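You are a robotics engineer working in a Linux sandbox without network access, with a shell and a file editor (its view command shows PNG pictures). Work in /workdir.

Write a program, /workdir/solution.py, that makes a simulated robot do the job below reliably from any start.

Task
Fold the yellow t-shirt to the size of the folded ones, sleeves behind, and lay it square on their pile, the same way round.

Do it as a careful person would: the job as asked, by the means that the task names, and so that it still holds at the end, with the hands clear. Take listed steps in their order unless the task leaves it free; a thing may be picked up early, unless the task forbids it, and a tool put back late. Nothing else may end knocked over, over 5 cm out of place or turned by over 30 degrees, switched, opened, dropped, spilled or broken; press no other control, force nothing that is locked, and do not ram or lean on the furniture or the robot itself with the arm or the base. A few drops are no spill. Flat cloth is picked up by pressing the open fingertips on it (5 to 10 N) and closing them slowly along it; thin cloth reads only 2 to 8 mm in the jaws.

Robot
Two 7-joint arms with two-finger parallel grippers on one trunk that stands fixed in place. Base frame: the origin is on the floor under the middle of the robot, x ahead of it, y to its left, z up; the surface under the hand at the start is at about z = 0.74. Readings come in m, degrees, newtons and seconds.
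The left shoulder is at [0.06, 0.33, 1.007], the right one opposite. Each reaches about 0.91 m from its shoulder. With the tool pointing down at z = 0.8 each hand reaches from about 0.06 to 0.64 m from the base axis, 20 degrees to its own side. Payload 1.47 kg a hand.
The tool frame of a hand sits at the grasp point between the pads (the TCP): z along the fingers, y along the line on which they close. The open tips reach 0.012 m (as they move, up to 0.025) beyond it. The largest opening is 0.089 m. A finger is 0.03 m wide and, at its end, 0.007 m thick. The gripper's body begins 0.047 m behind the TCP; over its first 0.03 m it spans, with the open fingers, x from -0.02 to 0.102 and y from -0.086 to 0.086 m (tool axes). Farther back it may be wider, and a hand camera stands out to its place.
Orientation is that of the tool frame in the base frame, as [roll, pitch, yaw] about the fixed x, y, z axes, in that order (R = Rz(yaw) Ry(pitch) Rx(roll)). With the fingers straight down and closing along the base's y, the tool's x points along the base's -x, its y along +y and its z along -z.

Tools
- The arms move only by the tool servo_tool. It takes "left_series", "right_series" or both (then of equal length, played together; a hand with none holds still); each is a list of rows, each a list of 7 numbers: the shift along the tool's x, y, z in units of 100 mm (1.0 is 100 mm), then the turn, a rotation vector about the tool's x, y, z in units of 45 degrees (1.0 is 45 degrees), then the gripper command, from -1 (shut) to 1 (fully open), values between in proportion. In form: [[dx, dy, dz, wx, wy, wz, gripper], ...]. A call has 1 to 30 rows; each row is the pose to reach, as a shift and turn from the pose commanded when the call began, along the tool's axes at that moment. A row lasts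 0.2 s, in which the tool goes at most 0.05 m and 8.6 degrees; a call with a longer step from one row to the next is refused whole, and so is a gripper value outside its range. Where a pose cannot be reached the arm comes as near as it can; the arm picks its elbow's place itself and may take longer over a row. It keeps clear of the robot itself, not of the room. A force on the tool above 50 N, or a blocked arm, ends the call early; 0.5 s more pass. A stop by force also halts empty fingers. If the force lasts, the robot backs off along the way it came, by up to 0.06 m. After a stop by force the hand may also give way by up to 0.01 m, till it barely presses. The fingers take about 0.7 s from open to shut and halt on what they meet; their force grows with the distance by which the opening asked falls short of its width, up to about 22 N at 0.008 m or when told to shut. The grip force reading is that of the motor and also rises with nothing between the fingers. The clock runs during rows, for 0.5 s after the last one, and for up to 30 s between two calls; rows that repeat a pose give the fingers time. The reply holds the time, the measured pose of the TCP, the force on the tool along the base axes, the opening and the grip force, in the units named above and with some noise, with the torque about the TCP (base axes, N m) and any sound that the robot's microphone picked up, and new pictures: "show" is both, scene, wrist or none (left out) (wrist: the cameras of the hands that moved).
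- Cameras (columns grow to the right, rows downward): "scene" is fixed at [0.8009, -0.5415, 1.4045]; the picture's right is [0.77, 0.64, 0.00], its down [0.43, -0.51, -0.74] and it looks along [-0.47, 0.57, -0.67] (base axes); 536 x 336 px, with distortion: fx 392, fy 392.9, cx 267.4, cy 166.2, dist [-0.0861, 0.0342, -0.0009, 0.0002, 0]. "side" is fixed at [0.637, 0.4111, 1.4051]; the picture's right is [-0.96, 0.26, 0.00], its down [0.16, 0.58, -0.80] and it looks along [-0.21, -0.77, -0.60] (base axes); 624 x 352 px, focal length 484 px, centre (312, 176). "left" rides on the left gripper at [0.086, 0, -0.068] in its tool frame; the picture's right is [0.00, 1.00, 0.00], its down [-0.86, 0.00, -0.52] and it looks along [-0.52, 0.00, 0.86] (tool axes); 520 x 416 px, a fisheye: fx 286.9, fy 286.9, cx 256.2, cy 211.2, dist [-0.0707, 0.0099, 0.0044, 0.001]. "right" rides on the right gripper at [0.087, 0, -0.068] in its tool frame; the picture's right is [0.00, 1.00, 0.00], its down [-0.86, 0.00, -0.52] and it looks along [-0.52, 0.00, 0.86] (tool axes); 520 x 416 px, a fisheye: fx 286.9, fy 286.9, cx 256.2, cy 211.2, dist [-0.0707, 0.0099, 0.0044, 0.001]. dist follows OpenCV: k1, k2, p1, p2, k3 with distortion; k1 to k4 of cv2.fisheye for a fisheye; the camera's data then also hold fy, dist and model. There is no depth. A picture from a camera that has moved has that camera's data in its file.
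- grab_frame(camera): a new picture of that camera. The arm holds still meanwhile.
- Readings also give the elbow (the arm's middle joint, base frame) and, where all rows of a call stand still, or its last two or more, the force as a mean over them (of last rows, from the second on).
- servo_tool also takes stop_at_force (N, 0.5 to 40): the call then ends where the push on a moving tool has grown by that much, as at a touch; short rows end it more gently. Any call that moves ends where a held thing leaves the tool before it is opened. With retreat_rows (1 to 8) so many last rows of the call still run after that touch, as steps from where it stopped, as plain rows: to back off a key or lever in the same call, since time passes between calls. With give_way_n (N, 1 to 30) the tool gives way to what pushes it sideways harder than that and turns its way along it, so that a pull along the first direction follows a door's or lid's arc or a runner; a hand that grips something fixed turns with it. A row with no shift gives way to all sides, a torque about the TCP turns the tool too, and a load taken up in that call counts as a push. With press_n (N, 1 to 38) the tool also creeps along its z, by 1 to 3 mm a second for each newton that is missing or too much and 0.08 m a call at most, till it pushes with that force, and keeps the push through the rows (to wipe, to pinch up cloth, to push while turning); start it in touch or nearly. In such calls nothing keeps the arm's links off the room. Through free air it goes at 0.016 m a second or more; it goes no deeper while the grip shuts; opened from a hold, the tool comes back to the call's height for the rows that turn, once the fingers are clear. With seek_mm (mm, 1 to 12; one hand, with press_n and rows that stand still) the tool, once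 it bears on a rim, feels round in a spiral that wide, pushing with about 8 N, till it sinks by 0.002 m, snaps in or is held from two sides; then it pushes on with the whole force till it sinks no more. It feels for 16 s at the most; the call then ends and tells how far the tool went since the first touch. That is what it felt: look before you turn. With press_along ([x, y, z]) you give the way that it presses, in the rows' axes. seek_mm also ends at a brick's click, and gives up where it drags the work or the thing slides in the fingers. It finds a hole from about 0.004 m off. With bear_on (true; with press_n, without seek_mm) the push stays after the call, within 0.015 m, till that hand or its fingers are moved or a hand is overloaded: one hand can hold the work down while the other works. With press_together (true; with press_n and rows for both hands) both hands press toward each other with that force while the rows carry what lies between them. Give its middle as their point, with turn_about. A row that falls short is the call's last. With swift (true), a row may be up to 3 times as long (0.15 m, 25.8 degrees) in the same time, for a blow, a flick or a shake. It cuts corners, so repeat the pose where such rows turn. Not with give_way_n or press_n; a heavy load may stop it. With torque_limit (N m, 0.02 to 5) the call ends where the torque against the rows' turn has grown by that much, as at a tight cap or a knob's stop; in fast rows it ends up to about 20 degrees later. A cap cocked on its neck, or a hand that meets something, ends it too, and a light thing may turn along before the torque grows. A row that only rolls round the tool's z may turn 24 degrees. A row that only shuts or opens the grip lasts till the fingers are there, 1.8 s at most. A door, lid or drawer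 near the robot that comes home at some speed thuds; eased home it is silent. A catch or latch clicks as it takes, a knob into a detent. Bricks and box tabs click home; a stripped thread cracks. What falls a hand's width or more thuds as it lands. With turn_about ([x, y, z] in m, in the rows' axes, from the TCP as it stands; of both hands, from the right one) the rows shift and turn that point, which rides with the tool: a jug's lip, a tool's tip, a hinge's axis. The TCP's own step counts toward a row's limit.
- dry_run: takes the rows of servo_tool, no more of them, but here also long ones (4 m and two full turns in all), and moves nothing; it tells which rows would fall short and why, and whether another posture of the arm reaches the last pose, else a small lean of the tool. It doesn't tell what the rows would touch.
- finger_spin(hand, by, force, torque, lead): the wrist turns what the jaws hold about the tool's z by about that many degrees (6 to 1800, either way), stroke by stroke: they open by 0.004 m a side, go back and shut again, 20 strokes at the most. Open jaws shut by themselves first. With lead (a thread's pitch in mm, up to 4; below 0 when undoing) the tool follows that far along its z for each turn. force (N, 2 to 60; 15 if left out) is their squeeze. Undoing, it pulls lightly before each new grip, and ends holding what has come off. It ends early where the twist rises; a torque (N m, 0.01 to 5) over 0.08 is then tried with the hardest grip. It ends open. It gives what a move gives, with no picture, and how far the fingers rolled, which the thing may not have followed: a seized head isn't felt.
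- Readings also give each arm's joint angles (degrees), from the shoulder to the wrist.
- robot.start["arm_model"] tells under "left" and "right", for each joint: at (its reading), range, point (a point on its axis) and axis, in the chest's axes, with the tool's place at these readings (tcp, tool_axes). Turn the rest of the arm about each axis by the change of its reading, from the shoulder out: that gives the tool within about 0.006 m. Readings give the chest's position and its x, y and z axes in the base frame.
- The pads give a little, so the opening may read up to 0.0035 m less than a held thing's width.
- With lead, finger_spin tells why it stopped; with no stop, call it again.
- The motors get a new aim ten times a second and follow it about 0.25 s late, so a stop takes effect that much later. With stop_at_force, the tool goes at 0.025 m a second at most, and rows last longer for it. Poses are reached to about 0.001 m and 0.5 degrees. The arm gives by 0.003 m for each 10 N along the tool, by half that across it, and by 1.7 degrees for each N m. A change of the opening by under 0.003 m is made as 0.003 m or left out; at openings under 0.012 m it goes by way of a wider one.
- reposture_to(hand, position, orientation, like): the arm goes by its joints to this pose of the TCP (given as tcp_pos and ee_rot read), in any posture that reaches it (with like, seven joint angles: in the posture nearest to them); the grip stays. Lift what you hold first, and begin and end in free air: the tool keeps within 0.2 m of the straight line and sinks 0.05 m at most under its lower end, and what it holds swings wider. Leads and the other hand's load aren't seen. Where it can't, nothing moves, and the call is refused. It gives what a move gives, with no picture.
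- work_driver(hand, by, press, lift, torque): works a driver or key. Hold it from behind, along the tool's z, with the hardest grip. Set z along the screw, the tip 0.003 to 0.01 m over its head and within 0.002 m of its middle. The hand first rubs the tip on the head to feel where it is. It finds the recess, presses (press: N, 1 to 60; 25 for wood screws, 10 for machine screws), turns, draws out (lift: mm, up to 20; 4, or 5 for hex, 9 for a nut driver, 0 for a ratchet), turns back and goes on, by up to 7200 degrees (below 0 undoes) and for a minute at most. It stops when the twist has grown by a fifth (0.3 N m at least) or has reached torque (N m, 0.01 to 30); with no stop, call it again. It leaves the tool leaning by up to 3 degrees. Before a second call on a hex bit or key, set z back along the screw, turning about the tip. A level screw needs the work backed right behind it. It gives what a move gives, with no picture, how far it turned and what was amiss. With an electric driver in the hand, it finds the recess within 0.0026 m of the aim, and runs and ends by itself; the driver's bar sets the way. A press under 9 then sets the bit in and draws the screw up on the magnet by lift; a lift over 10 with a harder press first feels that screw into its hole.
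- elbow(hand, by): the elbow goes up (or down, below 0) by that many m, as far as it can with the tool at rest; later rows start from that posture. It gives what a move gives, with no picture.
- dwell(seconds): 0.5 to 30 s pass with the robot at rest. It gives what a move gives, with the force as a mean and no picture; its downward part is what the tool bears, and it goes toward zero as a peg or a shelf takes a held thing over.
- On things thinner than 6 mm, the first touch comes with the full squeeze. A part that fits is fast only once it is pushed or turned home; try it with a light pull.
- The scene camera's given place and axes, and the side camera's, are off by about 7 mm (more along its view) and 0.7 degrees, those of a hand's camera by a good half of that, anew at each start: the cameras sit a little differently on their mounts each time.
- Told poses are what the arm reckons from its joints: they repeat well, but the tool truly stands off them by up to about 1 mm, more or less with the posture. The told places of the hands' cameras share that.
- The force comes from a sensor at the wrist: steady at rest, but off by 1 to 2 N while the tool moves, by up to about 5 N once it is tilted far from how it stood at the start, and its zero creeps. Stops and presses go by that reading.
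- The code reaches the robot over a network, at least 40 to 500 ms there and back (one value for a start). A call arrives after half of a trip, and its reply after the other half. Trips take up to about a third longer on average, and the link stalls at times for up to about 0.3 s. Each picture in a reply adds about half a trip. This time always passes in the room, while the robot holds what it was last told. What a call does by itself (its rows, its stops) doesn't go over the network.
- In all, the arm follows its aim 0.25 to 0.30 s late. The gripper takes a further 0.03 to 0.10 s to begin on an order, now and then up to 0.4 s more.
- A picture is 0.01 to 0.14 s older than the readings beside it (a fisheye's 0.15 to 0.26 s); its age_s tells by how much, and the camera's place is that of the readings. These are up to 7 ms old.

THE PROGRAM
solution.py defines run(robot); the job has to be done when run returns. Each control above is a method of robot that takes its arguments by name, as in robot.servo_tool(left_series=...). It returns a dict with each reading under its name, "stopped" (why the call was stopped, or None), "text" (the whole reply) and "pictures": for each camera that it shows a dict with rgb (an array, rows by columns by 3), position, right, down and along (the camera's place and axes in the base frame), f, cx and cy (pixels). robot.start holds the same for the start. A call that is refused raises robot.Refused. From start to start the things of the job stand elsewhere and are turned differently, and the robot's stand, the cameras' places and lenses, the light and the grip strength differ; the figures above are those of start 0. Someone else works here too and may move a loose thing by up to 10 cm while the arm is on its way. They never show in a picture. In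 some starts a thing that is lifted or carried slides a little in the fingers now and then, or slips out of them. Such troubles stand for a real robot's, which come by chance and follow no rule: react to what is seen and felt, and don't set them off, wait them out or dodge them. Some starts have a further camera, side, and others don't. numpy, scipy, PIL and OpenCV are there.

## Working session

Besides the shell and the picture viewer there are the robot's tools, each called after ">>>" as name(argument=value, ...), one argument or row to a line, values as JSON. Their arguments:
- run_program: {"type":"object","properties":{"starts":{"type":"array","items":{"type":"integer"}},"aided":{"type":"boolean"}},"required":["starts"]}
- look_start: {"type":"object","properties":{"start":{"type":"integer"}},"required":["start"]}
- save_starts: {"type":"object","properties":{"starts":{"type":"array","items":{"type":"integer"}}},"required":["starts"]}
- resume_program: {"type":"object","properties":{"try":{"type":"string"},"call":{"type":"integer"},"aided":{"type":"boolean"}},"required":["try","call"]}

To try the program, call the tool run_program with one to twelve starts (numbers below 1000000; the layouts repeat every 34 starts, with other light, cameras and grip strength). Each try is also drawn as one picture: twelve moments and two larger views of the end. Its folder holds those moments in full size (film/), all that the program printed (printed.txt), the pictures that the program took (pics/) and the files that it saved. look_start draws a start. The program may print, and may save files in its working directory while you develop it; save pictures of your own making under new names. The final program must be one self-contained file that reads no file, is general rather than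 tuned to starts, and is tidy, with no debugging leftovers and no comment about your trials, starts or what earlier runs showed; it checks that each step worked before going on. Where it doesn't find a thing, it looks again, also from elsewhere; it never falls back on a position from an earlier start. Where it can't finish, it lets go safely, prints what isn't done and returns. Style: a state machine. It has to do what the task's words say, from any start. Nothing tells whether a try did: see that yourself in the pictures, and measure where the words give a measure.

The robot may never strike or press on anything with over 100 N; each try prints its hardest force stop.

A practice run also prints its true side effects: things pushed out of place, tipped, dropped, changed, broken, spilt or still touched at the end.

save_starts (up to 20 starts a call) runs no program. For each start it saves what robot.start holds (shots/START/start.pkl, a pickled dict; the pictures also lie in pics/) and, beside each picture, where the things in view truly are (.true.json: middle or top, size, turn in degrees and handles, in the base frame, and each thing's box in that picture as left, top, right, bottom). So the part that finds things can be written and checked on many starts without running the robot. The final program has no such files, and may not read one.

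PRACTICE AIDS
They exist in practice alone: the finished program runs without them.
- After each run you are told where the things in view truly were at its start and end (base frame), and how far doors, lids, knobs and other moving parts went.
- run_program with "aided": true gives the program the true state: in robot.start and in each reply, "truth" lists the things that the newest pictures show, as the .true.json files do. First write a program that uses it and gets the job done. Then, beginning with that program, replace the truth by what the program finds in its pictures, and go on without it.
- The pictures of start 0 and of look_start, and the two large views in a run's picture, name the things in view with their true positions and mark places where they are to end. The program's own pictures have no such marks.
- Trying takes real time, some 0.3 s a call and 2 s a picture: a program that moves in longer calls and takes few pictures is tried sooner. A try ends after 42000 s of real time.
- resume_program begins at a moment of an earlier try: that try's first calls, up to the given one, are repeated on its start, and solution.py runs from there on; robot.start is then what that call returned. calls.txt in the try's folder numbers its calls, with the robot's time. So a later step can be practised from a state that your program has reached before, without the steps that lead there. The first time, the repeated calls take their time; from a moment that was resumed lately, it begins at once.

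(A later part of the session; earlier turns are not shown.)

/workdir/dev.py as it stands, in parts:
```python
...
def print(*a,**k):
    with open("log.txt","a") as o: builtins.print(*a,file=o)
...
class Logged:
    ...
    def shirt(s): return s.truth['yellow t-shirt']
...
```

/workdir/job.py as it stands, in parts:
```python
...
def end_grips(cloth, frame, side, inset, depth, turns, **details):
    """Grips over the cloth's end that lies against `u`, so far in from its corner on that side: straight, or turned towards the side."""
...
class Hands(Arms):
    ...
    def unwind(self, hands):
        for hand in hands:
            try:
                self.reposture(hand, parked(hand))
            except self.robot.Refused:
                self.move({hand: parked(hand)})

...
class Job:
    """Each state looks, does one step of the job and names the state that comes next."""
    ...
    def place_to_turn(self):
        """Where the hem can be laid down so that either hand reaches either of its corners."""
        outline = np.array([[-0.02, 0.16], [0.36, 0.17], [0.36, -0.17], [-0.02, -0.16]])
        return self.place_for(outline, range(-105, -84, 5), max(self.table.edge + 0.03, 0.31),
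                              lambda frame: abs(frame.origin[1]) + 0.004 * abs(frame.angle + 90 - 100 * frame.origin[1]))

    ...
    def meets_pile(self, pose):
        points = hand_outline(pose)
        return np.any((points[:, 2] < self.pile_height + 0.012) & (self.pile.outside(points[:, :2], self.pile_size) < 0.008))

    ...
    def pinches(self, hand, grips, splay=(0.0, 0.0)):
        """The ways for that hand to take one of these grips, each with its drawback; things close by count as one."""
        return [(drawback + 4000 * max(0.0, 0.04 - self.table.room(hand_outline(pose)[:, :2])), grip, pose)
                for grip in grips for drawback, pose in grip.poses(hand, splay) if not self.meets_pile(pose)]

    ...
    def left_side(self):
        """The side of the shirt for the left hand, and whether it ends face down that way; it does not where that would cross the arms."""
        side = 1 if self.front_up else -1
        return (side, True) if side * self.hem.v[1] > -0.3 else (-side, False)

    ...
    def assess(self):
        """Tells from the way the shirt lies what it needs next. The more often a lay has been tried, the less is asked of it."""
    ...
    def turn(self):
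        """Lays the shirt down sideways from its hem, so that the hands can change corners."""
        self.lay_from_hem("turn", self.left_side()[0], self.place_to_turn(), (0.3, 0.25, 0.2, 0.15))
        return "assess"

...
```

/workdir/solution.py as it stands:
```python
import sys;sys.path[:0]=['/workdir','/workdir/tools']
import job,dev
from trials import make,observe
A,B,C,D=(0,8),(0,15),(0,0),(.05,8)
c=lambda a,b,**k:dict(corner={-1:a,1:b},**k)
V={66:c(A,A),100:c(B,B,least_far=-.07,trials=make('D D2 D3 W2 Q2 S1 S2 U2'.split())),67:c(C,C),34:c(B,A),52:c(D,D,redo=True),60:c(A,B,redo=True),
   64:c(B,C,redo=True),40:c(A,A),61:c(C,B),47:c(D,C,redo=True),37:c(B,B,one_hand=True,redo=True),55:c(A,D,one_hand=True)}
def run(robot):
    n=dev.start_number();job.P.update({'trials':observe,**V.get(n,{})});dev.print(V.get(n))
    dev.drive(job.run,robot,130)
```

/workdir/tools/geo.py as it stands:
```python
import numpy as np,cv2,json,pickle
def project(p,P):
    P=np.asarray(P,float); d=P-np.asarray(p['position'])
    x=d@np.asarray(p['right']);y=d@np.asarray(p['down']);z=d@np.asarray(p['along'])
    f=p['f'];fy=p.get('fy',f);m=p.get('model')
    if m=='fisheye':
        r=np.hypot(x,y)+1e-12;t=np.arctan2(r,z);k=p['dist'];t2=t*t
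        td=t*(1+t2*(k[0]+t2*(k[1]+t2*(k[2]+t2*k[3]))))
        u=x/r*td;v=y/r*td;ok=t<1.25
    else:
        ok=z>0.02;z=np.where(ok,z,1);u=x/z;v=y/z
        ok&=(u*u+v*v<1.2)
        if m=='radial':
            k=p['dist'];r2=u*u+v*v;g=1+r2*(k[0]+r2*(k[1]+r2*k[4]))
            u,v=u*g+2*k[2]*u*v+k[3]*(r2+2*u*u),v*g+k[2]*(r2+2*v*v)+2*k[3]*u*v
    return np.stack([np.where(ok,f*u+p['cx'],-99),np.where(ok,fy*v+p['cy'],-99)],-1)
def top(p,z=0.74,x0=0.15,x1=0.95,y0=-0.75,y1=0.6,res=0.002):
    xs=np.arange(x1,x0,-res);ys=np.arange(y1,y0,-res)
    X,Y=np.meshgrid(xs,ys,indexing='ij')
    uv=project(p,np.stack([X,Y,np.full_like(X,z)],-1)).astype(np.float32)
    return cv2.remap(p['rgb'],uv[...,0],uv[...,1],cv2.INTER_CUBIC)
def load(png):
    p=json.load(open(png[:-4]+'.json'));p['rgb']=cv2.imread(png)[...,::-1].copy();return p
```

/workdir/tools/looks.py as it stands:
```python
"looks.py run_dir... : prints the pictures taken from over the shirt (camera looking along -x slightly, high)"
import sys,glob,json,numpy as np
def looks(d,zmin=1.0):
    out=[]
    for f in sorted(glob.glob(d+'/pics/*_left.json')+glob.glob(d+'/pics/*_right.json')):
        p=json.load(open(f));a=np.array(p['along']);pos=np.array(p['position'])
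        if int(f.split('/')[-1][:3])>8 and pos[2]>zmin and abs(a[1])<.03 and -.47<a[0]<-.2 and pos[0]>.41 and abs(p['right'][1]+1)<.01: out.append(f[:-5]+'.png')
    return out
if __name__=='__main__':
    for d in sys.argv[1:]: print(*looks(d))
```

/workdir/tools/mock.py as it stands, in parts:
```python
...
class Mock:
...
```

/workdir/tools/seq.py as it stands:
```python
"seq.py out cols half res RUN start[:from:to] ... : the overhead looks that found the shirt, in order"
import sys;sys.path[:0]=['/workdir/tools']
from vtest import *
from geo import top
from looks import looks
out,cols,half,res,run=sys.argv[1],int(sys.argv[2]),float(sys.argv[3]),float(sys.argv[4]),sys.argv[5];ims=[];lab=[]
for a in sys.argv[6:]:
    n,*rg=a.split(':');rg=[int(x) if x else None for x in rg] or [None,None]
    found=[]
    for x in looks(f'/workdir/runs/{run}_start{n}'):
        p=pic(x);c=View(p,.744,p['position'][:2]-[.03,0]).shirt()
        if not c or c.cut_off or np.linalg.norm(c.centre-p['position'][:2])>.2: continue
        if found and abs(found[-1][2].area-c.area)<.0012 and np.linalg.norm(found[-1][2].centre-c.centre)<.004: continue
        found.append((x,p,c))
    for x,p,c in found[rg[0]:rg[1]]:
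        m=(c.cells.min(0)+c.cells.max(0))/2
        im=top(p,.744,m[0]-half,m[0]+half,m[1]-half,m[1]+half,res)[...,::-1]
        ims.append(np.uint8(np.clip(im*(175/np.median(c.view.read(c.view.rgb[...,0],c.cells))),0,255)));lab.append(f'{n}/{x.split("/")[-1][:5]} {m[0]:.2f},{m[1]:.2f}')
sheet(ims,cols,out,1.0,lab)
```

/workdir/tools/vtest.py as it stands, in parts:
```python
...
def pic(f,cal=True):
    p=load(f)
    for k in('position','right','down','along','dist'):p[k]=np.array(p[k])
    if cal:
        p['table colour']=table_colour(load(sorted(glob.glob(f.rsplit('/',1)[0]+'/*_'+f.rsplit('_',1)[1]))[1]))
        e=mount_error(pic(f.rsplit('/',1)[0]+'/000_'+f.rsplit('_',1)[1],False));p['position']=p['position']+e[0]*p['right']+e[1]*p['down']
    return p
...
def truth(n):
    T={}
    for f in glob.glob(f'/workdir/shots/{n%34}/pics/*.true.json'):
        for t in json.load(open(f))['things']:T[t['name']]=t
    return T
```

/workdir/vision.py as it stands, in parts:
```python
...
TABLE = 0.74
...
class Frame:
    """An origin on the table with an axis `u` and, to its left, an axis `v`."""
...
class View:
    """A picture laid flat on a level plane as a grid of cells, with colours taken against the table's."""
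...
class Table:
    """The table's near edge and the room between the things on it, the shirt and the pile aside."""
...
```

View /workdir/v/a.png

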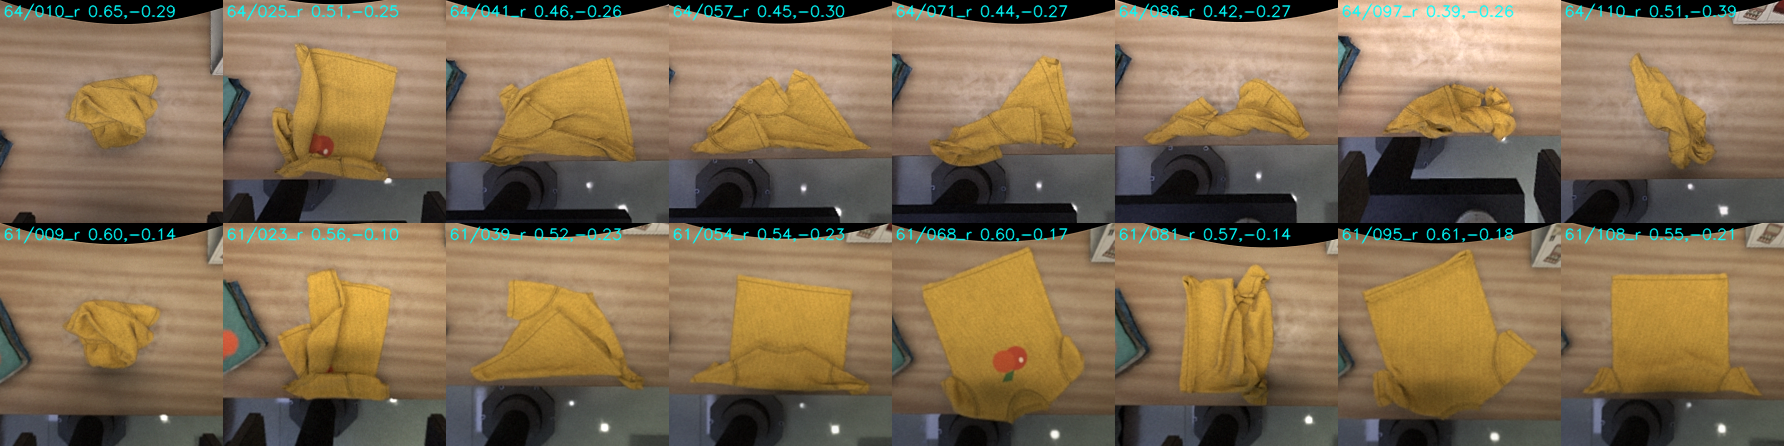

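```bash
cd /workdir && cat tools/vtest.py tools/mock.py tools/mockall.sh; cat tools/dryall.py | head -70
```

```text
import sys;sys.path[:0]=['/workdir/tools','/workdir']
from geo import load;from sheet import sheet
from vision import *
import glob,pickle,json,time
def pic(f,cal=True):
    p=load(f)
    for k in('position','right','down','along','dist'):p[k]=np.array(p[k])
    if cal:
        p['table colour']=table_colour(load(sorted(glob.glob(f.rsplit('/',1)[0]+'/*_'+f.rsplit('_',1)[1]))[1]))
        e=mount_error(pic(f.rsplit('/',1)[0]+'/000_'+f.rsplit('_',1)[1],False));p['position']=p['position']+e[0]*p['right']+e[1]*p['down']
    return p
def canvas(v): return np.ascontiguousarray(v.rgb[::-1,::-1,::-1].clip(0,255).astype(np.uint8))
def px(v,xy):
    c=(np.atleast_2d(xy)-v.low)/v.cell;return np.int32((v.xy.shape[0]-1-c[:,::-1]).round())
def line(im,v,xy,col,closed=True): cv2.polylines(im,[px(v,xy)],closed,col,1)
def truth(n):
    T={}
    for f in glob.glob(f'/workdir/shots/{n%34}/pics/*.true.json'):
        for t in json.load(open(f))['things']:T[t['name']]=t
    return T
"kinematic mock with a scripted, drawn cloth: checks row limits, reach, wrist range and the code paths"
import sys,os,pickle,json,numpy as np,runpy,cv2
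sys.path.insert(0,'/workdir')
from scipy.spatial.transform import Rotation as Rot
import core,vision
import vision
from vision import Frame,SHIRT,along_outline,project,HANDS
SH=pickle.load(open('/workdir/tools/shapes.pkl','rb'))
EDGE={n:e for e,l in {.37:(0,6,9,19,24,27),.32:(2,4,12,13,26,28,32,33),.27:(5,7,10,16,23,25,29,30),.22:(1,3,8,11,14,15,17,18,20,21,22,31)}.items() for n in l}
rect=lambda a,b,c,d:np.array([[a,c],[b,c],[b,d],[a,d]])
circ=lambda c,r:np.array(c)+r*np.array([core.direction(a) for a in range(0,360,20)])
YEL,RED,TEAL,WOOD,DARK=(200,160,45),(205,70,50),(70,120,115),(165,135,108),(150,118,30)
class Refused(Exception):pass
class Mock:
    Refused=Refused
    def __init__(s,n):
        s.start=pickle.load(open(f'/workdir/shots/{n%34}/start.pkl','rb'));T={}
        for c in s.start['pictures']:
            for t in json.load(open(f'/workdir/shots/{n%34}/pics/000_{c}.true.json'))['things']:T[t['name']]=t
        s.T=T;s.t=0;s.edge=EDGE[n%34];s.k=0
        for h in HANDS: s.start['pictures'][h]['rgb']=np.full((416,520,3),128,np.uint8)
        s.p={h:np.array(s.start[h+'_tcp_pos']) for h in HANDS};s.R={h:Rot.from_euler('xyz',s.start[h+'_ee_rot'],degrees=True).as_matrix() for h in HANDS}
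        s.w={h:0.0888 for h in HANDS};s.yaw={h:0. for h in HANDS}
        sh=T['yellow t-shirt'];c=np.array(sh['centre'][:2]);s.fr=Frame(c,core.heading(np.array(sh['neck'][:2])-c));s.stage='heap';s.shape=SH['heap']
        t=T['folded teal t-shirt'];s.pile=Frame(t['centre'][:2],t['yaw']+90);s.stop=T.get('caddy stopper',{'centre':[0,-.7]})['centre'][1]
        s.grab={};s.top=None;s.rolled=int(os.environ.get('MOCK_ROLLED',n%2))
    def tip(s,h): return s.p[h]+s.R[h][:,2]*core.tip_length(s.w[h])
    def released(s,hs):
        tips=[s.tip(h)[:2] for h in hs]
        if len(hs)==2 and s.top is not None:
            mid=(tips[0]+tips[1])/2;f=Frame(mid,core.heading(tips[0]-tips[1])-90)
            if f.u@(s.top-mid)<0: f=Frame(mid,f.angle+180)
            if s.stage=='heap': s.fr,s.stage,s.shape=f,'s1',SH['s1']
            elif np.linalg.norm(tips[0]-tips[1])>.38: s.fr,s.stage,s.shape=Frame(f.place([.35,0]),f.angle+180),'turned',np.array([[0,.156],[.25,.156],[.27,.19],[.35,.235],[.36,0],[.35,-.235],[.27,-.19],[.25,-.156],[0,-.156]])
            elif f.u[0]>-.7: s.fr,s.stage,s.shape=Frame(f.place([-.015,0]),f.angle),'turned',np.array([[0,.156],[.2,.15],[.25,.18],[.31,.1],[.31,-.1],[.25,-.18],[.2,-.15],[0,-.156]])
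            else: s.fr,s.stage,s.shape=Frame(f.place([-.015,0]),f.angle),'flat',along_outline(SHIRT,.005)
        elif s.stage in('flat','side'):
            vs=[s.fr.local(s.grab[h])[1] for h in hs]
            if min(vs)*max(vs)<0: s.stage='packet';s.shape=rect(.21,.432,-.085,.085)
            else: v=vs[0];s.stage='side';lim=.085+(.3*np.abs(s.shape[:,0])+(s.shape[:,0]>.25) if len(hs)==1 and s.fr.local(s.grab[hs[0]])[0]<.15 else 0);s.shape[:,1]=np.sign(v)*np.minimum(s.shape[:,1]*np.sign(v),lim)
        elif s.top is not None and s.stage!='packet': s.fr=Frame(tips[0],core.heading(s.top-tips[0]));s.stage='heap';s.shape=np.array([[0,0],[.2,.07],[.4,.06],[.5,0],[.35,-.06],[.15,-.05]])
        else: s.stage='placed';s.fr=s.pile;s.shape=rect(-.11,.11,-.092,.092)
        s.grab={};s.top=None
    def pic(s,c):
        if c not in HANDS: return s.start['pictures'][c]
        R=s.R[c];sn,cs=np.sin(np.radians(31.2)),np.cos(np.radians(31.2))
        p={**s.start['pictures'][c],'position':s.p[c]+R@core.CAMERA_AT,'right':R[:,1],'down':R@[-cs,0,-sn],'along':R@[-sn,0,cs]}
        im=np.full((416,520,3),60,np.uint8);e=s.edge
        def draw(xy,z,col):
            q=along_outline(xy,.004);u,v=project(p,np.c_[q,np.full(len(q),z)]);cv2.fillPoly(im,[np.int32(np.c_[u,v]*16)],col,cv2.LINE_AA,4)
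        for y in np.arange(-1,.5,.1): draw(rect(e,e+.7,y,y+.11),.74,WOOD)
        draw(rect(e+.42,e+.6,-1,s.stop+.205),.74,(200,200,210));draw(rect(e+.08,e+.3,-1,s.stop+.02),.74,(90,120,100))
        for z in(.745,.76,.78,.802): draw(s.pile.place(rect(-.108,.108,-.09,.09)),z,TEAL if z>.8 else (60,70,110))
        draw(s.pile.place(circ((-.05,0),.03)),.802,RED)
        z=.817 if s.stage=='placed' else .745
        draw(s.fr.place(np.array([[-.01,.14],[.04,.2],[.12,.19],[.1,.14],[.2,.1],[.41,.09],[.37,-.13],[.06,-.11],[.04,-.15],[-.01,-.15]]) if s.stage=='s1' and s.rolled else s.shape),z,YEL)
        if s.stage=='s1': draw(s.fr.place(circ((.07,.02),.02)),z,RED);draw(s.fr.place(np.array([[.392,.08],[.389,.08],[.352,-.12],[.355,-.12]]) if s.rolled else Frame(*SH['hem']).place(rect(.016,.019,-.14,.14))),z,DARK)
        if s.stage=='turned': draw(s.fr.place(rect(.016,.019,-.15,.15)),z,DARK)
        if s.stage=='placed': draw(s.fr.place(circ((-.05,0),.03)),z,RED)
        p['rgb']=im;s.k+=1
        if os.environ.get('MOCK_PICS'): cv2.imwrite(f'/tmp/mock/{s.k:03d}.png',im[...,::-1])
        return p
    def rd(s,h,p,R,yaw): return core.Pose.read({h+'_tcp_pos':p,h+'_ee_rot':Rot.from_matrix(R).as_euler('xyz',degrees=True)},h,yaw,0)
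    def run(s,k,dry):
        ser={h:k[h+'_series'] for h in HANDS if k.get(h+'_series')}
        n=len(next(iter(ser.values())));assert all(len(v)==n for v in ser.values())
        if not 1<=n<=30: raise Refused('rows')
        m=3 if k.get('swift') else 1
        P={h:[(s.p[h],s.R[h])]+[(s.p[h]+s.R[h]@np.array(r[:3])/10,s.R[h]@Rot.from_rotvec(np.array(r[3:6])*45,degrees=True).as_matrix()) for r in v] for h,v in ser.items()}
        for h,v in P.items():
            for a,b in zip(v,v[1:]):
                if not dry and(np.linalg.norm(a[0]-b[0])>0.05*m or np.degrees(Rot.from_matrix(a[1].T@b[1]).magnitude())>8.6*m): raise Refused('step')
        yaw=dict(s.yaw)
        for i in range(1,n+1):
            for h in P:
                q=s.rd(h,*P[h][i],yaw[h]);yaw[h]=q.yaw
                if not 0.14<core.stretch(h,q)<0.649: return f'{h} hand would fall short: row {i} stretch {core.stretch(h,q):.3f} {q.p}'
                if abs(q.yaw-core.middle_yaw(h,q.p))>185: return f'{h} hand would fall short: row {i} joint 7'
            if not dry:
                rel=[]
                for h in P:
                    w=max(0.006,(ser[h][i-1][6]+1)*0.0444);s.p[h],s.R[h]=P[h][i];s.yaw[h]=yaw[h]
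                    if w>.0061 and h in s.grab and s.w[h]<.0061: rel.append(h)
                    if w<.0061<s.w[h]: s.grab[h]=s.tip(h)[:2]
                    s.w[h]=w
                if rel: s.released(rel)
                if s.grab and min(s.p[h][2] for h in s.grab)>1.13: s.top=np.mean([s.p[h][:2] for h in s.grab],axis=0)
                s.t+=0.2
                if 3<k.get('stop_at_force',0)<5 and s.stage=='placed' and min(s.tip(h)[2] for h in P)<.812: return 'stopped: touch'
                if k.get('stop_at_force',9)<3 and np.linalg.norm(s.tip('left')-s.tip('right'))>(.45 if s.stage=='s1' and s.rolled else .28): return 'stopped: the force on the tool changed'
    def force(s,h):
        R=s.R[h];low=s.tip(h)[2]-.013*abs(R[2,0])-(s.w[h]/2+.006)*abs(R[2,1]);floor=.812 if s.stage=='placed' and s.pile.outside(s.p[h][:2],np.array([.22,.18]))==0 else .7415
        return [0,0,float(np.clip((floor-low)*3000,0,60))]
    def reply(s,text='',stopped=None,cams=()):
        r={'text':text,'stopped':stopped,'clock':s.t,'pictures':{c:s.pic(c) for c in cams}}
        for h in HANDS: r.update({h+'_tcp_pos':list(s.p[h].round(4)),h+'_ee_rot':list(Rot.from_matrix(s.R[h]).as_euler('xyz',degrees=True).round(1)),h+'_grip_width':s.w[h],h+'_contact_force':s.force(h),h+'_grasp_force':0,h+'_joint angles':[0]*7})
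        return r
    real=None
    def poses(s,k):
        W={}
        for h in HANDS:
            q=s.rd(h,s.p[h],s.R[h],s.yaw[h]);q.width=s.w[h];W[h]=[q]
            for r in k.get(h+'_series') or []:
                q=s.rd(h,s.p[h]+s.R[h]@np.array(r[:3])/10,s.R[h]@Rot.from_rotvec(np.array(r[3:6])*45,degrees=True).as_matrix(),q.yaw);q.width=(r[6]+1)*.0444;W[h].append(q)
        return W
    def ask(s,W):
        A=s.real;paths=A.fill(W,.4,100.)
        return A.robot.dry_run(**{h+'_series':A.rows(h,p[:30]) for h,p in paths.items()})['text']
    def dry_run(s,**k):
        if s.real:
            try: t=s.ask({h:w[1:] for h,w in s.poses(k).items()})
            except s.real.robot.Refused as e: t='REFUSED fall short '+str(e)
            return {'text':t,'stopped':None}
        return {'text':s.run(k,True) or 'every row is in reach','stopped':None}
    def servo_tool(s,**k):
        if s.real and s.t>8 and k.get('stop_at_force',9)>3:
            t=s.ask({h:[w[0]]+w[1::2]+w[-1:] for h,w in s.poses(k).items()})
            if 'fall short' in t: open('log.txt','a').write('MOVE '+t[:260]+'\n')
        t=s.run(k,False);s.t+=0.7
        return s.reply(t or '',t if t and t.startswith('stopped') else None,[h for h in HANDS if k.get(h+'_series')] if k.get('show') in('wrist','both') else [])
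    def grab_frame(s,camera): return s.reply(cams=[camera])
    def reposture_to(s,hand,position,orientation,like=None):
        s.p[hand]=np.array(position);s.R[hand]=Rot.from_euler('xyz',orientation,degrees=True).as_matrix();s.t+=3
        s.yaw[hand]=s.rd(hand,s.p[hand],s.R[hand],core.middle_yaw(hand,position)).yaw;return s.reply()
    def dwell(s,seconds): s.t+=seconds;return s.reply()
if __name__=='__main__':
    os.makedirs('/tmp/mock',exist_ok=True);os.chdir('/tmp/mock');open('log.txt','w')
    for n in sys.argv[1:]:
        os.environ['MOCK_START']=n;open('log.txt','a').write(f'=== start {n}\n');sys.modules.pop('job',None)
        m=Mock(int(n));runpy.run_path(os.environ.get('MOCK_FILE','/workdir/solution.py'))['run'](m);print(n,m.stage,round(m.t))
cd /workdir; python3 tools/mock.py ${@:-$(seq 0 33)} | tr '\n' ';'; echo; bash tools/digest.sh /tmp/mock/log.txt
import sys,os,importlib,traceback;sys.path[:0]=['/workdir','/workdir/tools']
import core,dev,mock
def run(robot):
    k=dev.start_number();A=core.Arms(robot)
    for h in core.HANDS: A.reposture(h,core.parked(h))
    for n in range(k,34,12):
        os.environ['MOCK_START']=str(n);dev.print('=== start',n);sys.modules.pop('job',None)
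        import job
        m=mock.Mock(n);m.real=A;dev.drive(job.run,m,20);dev.print('END',m.stage)
```

```bash
cd /workdir && python3 - <<'E'
import sys;sys.path[:0]=['tools']
from vtest import *
for n in [66,100,67,34,52,60,64,40,61,47,37,55]:
    T=truth(n);Z=[json.loads(l) for l in open(f'runs/015_start{n}/truth.jsonl')]
    t=next(z for z in Z if z['name'].startswith('folded teal'))
    print(n,n%34,T['folded teal t-shirt']['centre'],t['centre'],T.get('caddy stopper',{}).get('centre'),[l for l in open(f'runs/015_start{n}/log.txt') if l.startswith('edge')][0][:10].strip())
for n in range(34):
    T=truth(n);t=T['folded teal t-shirt'];print(n,t['centre'][:2],t['yaw']+90,T['yellow t-shirt']['centre'][:2],T.get('caddy stopper',{}).get('centre',[0,0])[:2],end=' ; ')
E
```

```text
66 32 [0.586, 0.507, 0.792] [0.586, 0.507, 0.792] None edge 0.271
100 32 [0.586, 0.507, 0.792] [0.586, 0.507, 0.792] None edge 0.275
67 33 [0.668, 0.39, 0.792] [0.668, 0.39, 0.792] [0.53, -0.46, 0.75] edge 0.323
34 0 [0.679, 0.262, 0.792] [0.679, 0.262, 0.792] None edge 0.368
52 18 [0.517, 0.413, 0.792] [0.517, 0.413, 0.792] None edge 0.219
60 26 [0.602, 0.14, 0.792] [0.602, 0.14, 0.792] None edge 0.319
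64 30 [0.519, 0.107, 0.792] [0.519, 0.107, 0.792] None edge 0.319
40 6 [0.58, 0.321, 0.792] [0.58, 0.321, 0.792] None edge 0.372
61 27 [0.57, 0.205, 0.792] [0.57, 0.205, 0.792] [0.58, -0.61, 0.75] edge 0.372
47 13 [0.665, 0.324, 0.792] [0.665, 0.324, 0.792] [0.53, -0.56, 0.75] edge 0.315
37 3 [0.565, 0.345, 0.792] [0.565, 0.345, 0.792] [0.43, -0.56, 0.75] edge 0.215
55 21 [0.472, 0.423, 0.792] [0.472, 0.423, 0.792] None edge 0.223
0 [0.679, 0.262] 31.0 [0.635, -0.174] [0, 0] ; 1 [0.505, 0.253] 18.0 [0.471, -0.211] [0.43, -0.66] ; 2 [0.554, 0.166] 22.0 [0.647, -0.276] [0, 0] ; 3 [0.565, 0.345] -23.0 [0.558, -0.082] [0.43, -0.56] ; 4 [0.563, 0.226] -21.0 [0.656, -0.154] [0, 0] ; 5 [0.48, 0.294] 9.0 [0.615, -0.118] [0, 0] ; 6 [0.58, 0.321] -15.0 [0.614, -0.045] [0, 0] ; 7 [0.595, 0.185] -3.0 [0.615, -0.16] [0, 0] ; 8 [0.485, 0.18] -16.0 [0.475, -0.199] [0.43, -0.71] ; 9 [0.566, 0.305] -15.0 [0.611, -0.02] [0, 0] ; 10 [0.502, 0.267] 31.0 [0.513, -0.234] [0, 0] ; 11 [0.52, 0.418] -27.0 [0.549, -0.008] [0.43, -0.56] ; 12 [0.541, 0.306] -9.0 [0.647, -0.102] [0.53, -0.61] ; 13 [0.665, 0.324] -4.0 [0.566, -0.034] [0.53, -0.56] ; 14 [0.405, 0.321] -6.0 [0.458, -0.028] [0.43, -0.56] ; 15 [0.508, 0.335] 30.0 [0.474, -0.03] [0, 0] ; 16 [0.526, 0.178] 7.0 [0.626, -0.198] [0, 0] ; 17 [0.518, 0.372] 2.0 [0.479, 0.076] [0.43, -0.46] ; 18 [0.517, 0.413] 34.0 [0.526, 0.084] [0, 0] ; 19 [0.541, 0.357] 12.0 [0.606, -0.112] [0, 0] ; 20 [0.428, 0.285] 13.0 [0.504, -0.101] [0.43, -0.66] ; 21 [0.472, 0.423] -22.0 [0.497, 0.112] [0, 0] ; 22 [0.476, 0.272] 1.0 [0.553, -0.061] [0.43, -0.61] ; 23 [0.555, 0.325] 26.0 [0.497, 0.008] [0.48, -0.51] ; 24 [0.635, 0.262] 20.0 [0.637, -0.161] [0.58, -0.66] ; 25 [0.612, 0.379] -22.0 [0.612, -0.017] [0, 0] ; 26 [0.602, 0.14] -4.0 [0.653, -0.248] [0, 0] ; 27 [0.57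, 0.205] 31.0 [0.608, -0.149] [0.58, -0.61] ; 28 [0.555, 0.234] -7.0 [0.622, -0.177] [0, 0] ; 29 [0.495, 0.147] 29.0 [0.591, -0.097] [0.48, -0.66] ; 30 [0.519, 0.107] -24.0 [0.655, -0.3] [0, 0] ; 31 [0.48, 0.188] -8.0 [0.526, -0.309] [0.43, -0.76] ; 32 [0.586, 0.507] 28.0 [0.611, 0.149] [0, 0] ; 33 [0.668, 0.39] -1.0 [0.55, 0.085] [0.53, -0.46] ; 
```

```bash
cd /workdir && cat > tools/replay.py <<'E'
"replay helpers: a Job that is set up from a run's pictures and only plans"
import sys,re,os;sys.path[:0]=['/workdir/tools','/workdir']
from vtest import *
import dev,builtins;dev.print=builtins.print
import job,mock
from looks import looks
class Planned(Exception):pass
def setup(run,n):
    d=f'/workdir/runs/{run}_start{n}';m=mock.Mock(n);J=job.Job(m);J.hands.unwind(HANDS)
    fs=[f for f in sorted(glob.glob(d+'/pics/*_left.png')+glob.glob(d+'/pics/*_right.png')) if not f.split('/')[-1].startswith('000')][:4]
    l=next(l for l in open(d+'/log.txt') if l.startswith('pile'));x,y,a,L,W,h=map(float,re.findall(r'-?\d+\.?\d*',l))
    J.pile,J.pile_size,J.pile_height=Frame((x,y),a),np.array([L,W]),h
    J.table=Table([pic(f) for f in fs],J.pile,J.pile_size);J.dir=d
    def stop(p): raise Planned(p)
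    J.take_up=stop
    return J
def see(J,k,z=TABLE+.004):
    p=pic(glob.glob(f'{J.dir}/pics/{k}*.png')[0]);J.cloth=View(p,z,p['position'][:2]-[.03,0]).shirt();J.shirt_at=J.cloth.centre
    J.find_shirt=lambda *a:J.cloth
    return J.cloth
E
cat > /tmp/r1.py <<'E'
import sys;sys.path[:0]=['/workdir/tools']
from replay import *
for n,k in ((64,'025_r'),(61,'039_r'),(64,'041_r')):
    J=setup('015',n);see(J,k);J.lays=[None,'corners'];print(J.assess(),J.left_side())
    pl=J.place_to_turn();print('place',pl.origin,pl.angle)
    side=J.left_side()[0]
    grips={h:job.end_grips(J.cloth,J.hem,side*SIDE[h],.012,.026,(0,25,50),tilt=4) for h in HANDS}
    for h in HANDS: print(h,[(round(d),g.spot.round(2).tolist(),round(p.yaw),p.lean.round().tolist()) for d,g,p in J.pinches(h,grips[h])])
    oc=J.can
    def can(p,w):
        bad=[(h,i,'None' if q is None else 'pile') for h,way in w.items() for i,q in enumerate(way) if q is None or J.meets_pile(q)]
        r=oc(p,w);print('  can',r,bad);return r
    J.can=can
    try: J.turn()
    except (Planned,job.Trouble) as e: print(type(e))
E
python3 /tmp/r1.py 2>&1 | cut -c1-330 | awk '!s[$0]++'
```

```text
assess fit 0.5 [ 0.28  -0.233] 0 print True True len 0.277 hem (array([ 0.656, -0.279]), 166) area 0.0892
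lay_by_hem (-1, False)
place [ 0.5798011 -0.12     ] -100.0
left [(136, [0.66, -0.15], 76, [0.0, -33.0]), (107, [0.66, -0.15], 281, [8.0, -19.0]), (70, [0.66, -0.15], 101, [2.0, -30.0]), (91, [0.66, -0.16], 306, [7.0, -17.0]), (47, [0.66, -0.16], 126, [7.0, -17.0])]
right [(0, [0.6, -0.4], -104, [-4.0, 1.0]), (0, [0.6, -0.4], -284, [-4.0, 1.0]), (12, [0.6, -0.4], -129, [-3.0, 2.0]), (13, [0.6, -0.4], -309, [-3.0, 2.0]), (25, [0.61, -0.39], -154, [-2.0, 4.0]), (50, [0.61, -0.39], -334, [-2.0, 4.0])]
  can False [('left', 1, 'None'), ('left', 2, 'None'), ('left', 3, 'None')]
  can False [('left', 1, 'None'), ('left', 2, 'None')]
  can False [('left', 2, 'None')]
<class 'job.OutOfReach'>
assess fit 0.49 [ 0.543 -0.066] -109 print False False len 0.0 hem None area 0.0762
Traceback (most recent call last):
  File "/tmp/r1.py", line 4, in <module>
    J=setup('015',n);see(J,k);J.lays=[None,'corners'];print(J.assess(),J.left_side())
                                                                       ~~~~~~~~~~~^^
  File "/workdir/job.py", line 403, in left_side
    return (side, True) if side * self.hem.v[1] > -0.3 else (-side, False)
                                  ^^^^^^^^^^
AttributeError: 'NoneType' object has no attribute 'v'
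```

```bash
cd /workdir && python3 tools/seq.py v/a.png 9 0.3 0.003 015 66:0:9 67:1:6 47:-4: 60:-5: 52:-4:; sed -n '/STATE spread/,/STATE assess/p' runs/015_start66/log.txt | head -20 | cut -c1-230;  sed -n '/STATE turn/,/STATE assess/p' runs/015_start67/log.txt | head -20 | cut -c1-260
```

```text
STATE spread
lay corners [0.317 0.   ] 0.0 0.47 {'left': 270, 'right': -270}
pinch {'left': ([0.621, 0.266], 12, 282, 0, 0), 'right': ([0.665, 0.045], -163, -253, 0, 0)}
#9 [21.7|70] l(0.620,0.267,0.863) w49.9 F(-0.1,-0.3,0.1) j(-10,18,115) r(0.665,0.045,0.862) w49.9 F(0.1,0.0,0.4) j(22,32,113)
#10 [26.3|153] l(0.621,0.265,0.777) w49.9 F(-0.1,-0.1,0.3) j(-8,16,116) r(0.665,0.045,0.776) w49.9 F(0.2,-0.2,0.3) j(20,31,115)
#11 [27.5|220] l(0.622,0.266,0.766) w50.4 F(-0.8,-0.4,5.9) j(-7,15,116) r(0.665,0.045,0.765) w49.9 F(-0.1,0.3,3.5) j(20,30,114)
#12 [36.7|811] l(0.622,0.265,0.767) w6.4 F(-1.7,-0.4,6.7) j(-7,15,116) r(0.665,0.045,0.767) w7.3 F(-0.1,-0.3,4.2) j(20,30,115)
#13 [41.2|1024] l(0.772,0.106,1.204) w4.4 F(-0.7,-0.5,-0.5) j(8,20,113) r(0.773,-0.105,1.204) w6.8 F(-0.6,0.4,-1.1) j(1,36,117)
#14 [44.2|1114] l(0.774,0.150,1.205) w4.4 F(-1.0,-0.5,-0.2) j(5,20,109) r(0.773,-0.150,1.205) w0.0 F(-0.2,0.5,-0.2) j(-2,35,113) stopped in row 6 (left hand): the force on the tool changed by as much as was asked; the commanded po
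TROUBLE spread: the shirt slipped from the fingers
STATE recover
#15 [49.0|1243] r(0.271,-0.501,1.131) w0.0 F(0.2,0.1,0.1) j(-36,-2,1)
#16 [55.9|1429] l(0.442,0.108,0.919) w4.4 F(0.0,-0.1,0.0) j(-10,40,1)
#17 [57.6|1492] l(0.396,0.270,0.780) w4.4 F(-0.1,-0.5,0.3) j(-19,29,-0)
#18 [59.6|1544] l(0.396,0.270,0.964) w40.5 F(-0.4,-0.2,0.1) j(-18,25,-11)
#19 [60.8|1547] r(0.271,-0.501,1.131) w40.0 F(0.1,0.0,0.4) j(-36,-2,1)
#20 [62.4|1550] l(0.270,0.500,1.130) w40.5 F(-0.5,-0.1,0.2) j(-39,0,-0) r(0.271,-0.500,1.131) w40.0 F(0.1,-0.1,0.0) j(-36,-2,1)
#21 [63.4|1553] l(0.270,0.500,1.130) w40.5 F(-0.2,-0.4,0.1) j(-39,0,-0) r(0.271,-0.499,1.131) w40.0 F(0.1,0.1,0.2) j(-36,-2,1)
STATE assess
STATE spread
STATE turn
lay turn [ 0.524 -0.015] -90.0 0.25 {'left': 205, 'right': -180}
pinch {'left': ([0.703, 0.079], -179, 271, 10, 4), 'right': ([0.593, -0.179], 156, -114, 0, 4)}
#19 [54.8|1398] l(0.727,0.082,0.867) w44.4 F(0.3,-0.2,-0.3) j(13,12,109) r(0.614,-0.188,0.865) w44.4 F(0.1,0.0,0.3) j(24,-12,-58)
#20 [59.2|1414] l(0.727,0.083,0.781) w44.4 F(0.2,-0.2,-0.4) j(12,12,108) r(0.615,-0.189,0.779) w44.4 F(0.5,0.1,0.7) j(22,-10,-60)
#21 [60.3|1430] l(0.726,0.083,0.768) w44.4 F(0.3,0.0,0.6) j(12,11,108) r(0.615,-0.189,0.766) w44.4 F(0.4,-0.1,0.1) j(22,-10,-60)
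#22 [61.5|1450] l(0.728,0.084,0.767) w44.4 F(-0.2,0.4,3.4) j(12,11,108) r(0.615,-0.189,0.765) w44.4 F(0.2,0.8,3.8) j(22,-10,-60)
#23 [63.6|1519] l(0.707,0.084,0.767) w1.5 F(2.4,-0.5,4.3) j(10,14,109) r(0.597,-0.182,0.766) w3.0 F(2.3,-0.5,7.0) j(23,-10,-59)
#24 [68.5|1682] l(0.644,-0.251,1.201) w1.1 F(1.1,0.1,-1.3) j(36,21,78) r(0.393,-0.268,1.205) w2.2 F(0.4,0.2,-0.4) j(26,-11,14)
#25 [70.9|1754] l(0.669,-0.251,1.200) w1.1 F(-1.6,-0.2,-1.5) j(34,20,78) r(0.364,-0.266,1.204) w2.2 F(2.9,0.2,-0.3) j(25,-9,17) stopped in row 4 (right hand): the force on the tool changed by as much as was asked; the commanded pose now lies on the row's line,
taut turn 0.32
#26 [74.2|1865] l(0.678,-0.122,0.888) w0.0 F(0.2,-0.3,-0.7) j(29,16,67) r(0.366,-0.128,0.886) w2.2 F(0.5,0.0,0.1) j(30,4,33) stopped in row 11 (left hand): the held thing left the tool; the commanded pose is now the measured one
TROUBLE turn: stopped in row 11 (left hand): the held thing left the tool; the commanded pose is now the measured one
STATE recover
#27 [79.5|2009] l(0.269,0.499,1.129) w0.0 F(0.1,0.0,-0.4) j(-12,-16,13)
#28 [86.3|2194] r(0.436,-0.300,0.779) w2.2 F(0.0,0.4,0.0) j(12,-7,-0)
#29 [87.4|2232] l(0.270,0.499,1.129) w40.0 F(-0.1,0.2,-0.3) j(-12,-16,13)
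#30 [89.3|2262] r(0.437,-0.300,0.964) w39.6 F(0.2,-0.2,0.4) j(14,-8,3)
#31 [91.6|2267] l(0.270,0.500,1.130) w40.0 F(0.0,-0.5,-0.5) j(-37,-1,1) r(0.437,-0.301,0.964) w39.6 F(0.3,0.1,0.0) j(14,-8,3)
#32 [93.5|2273] l(0.270,0.500,1.130) w40.0 F(-0.2,-0.4,-0.5) j(-37,-1,1) r(0.270,-0.500,1.130) w39.6 F(0.4,-0.1,1.0) j(-37,-1,0)
```

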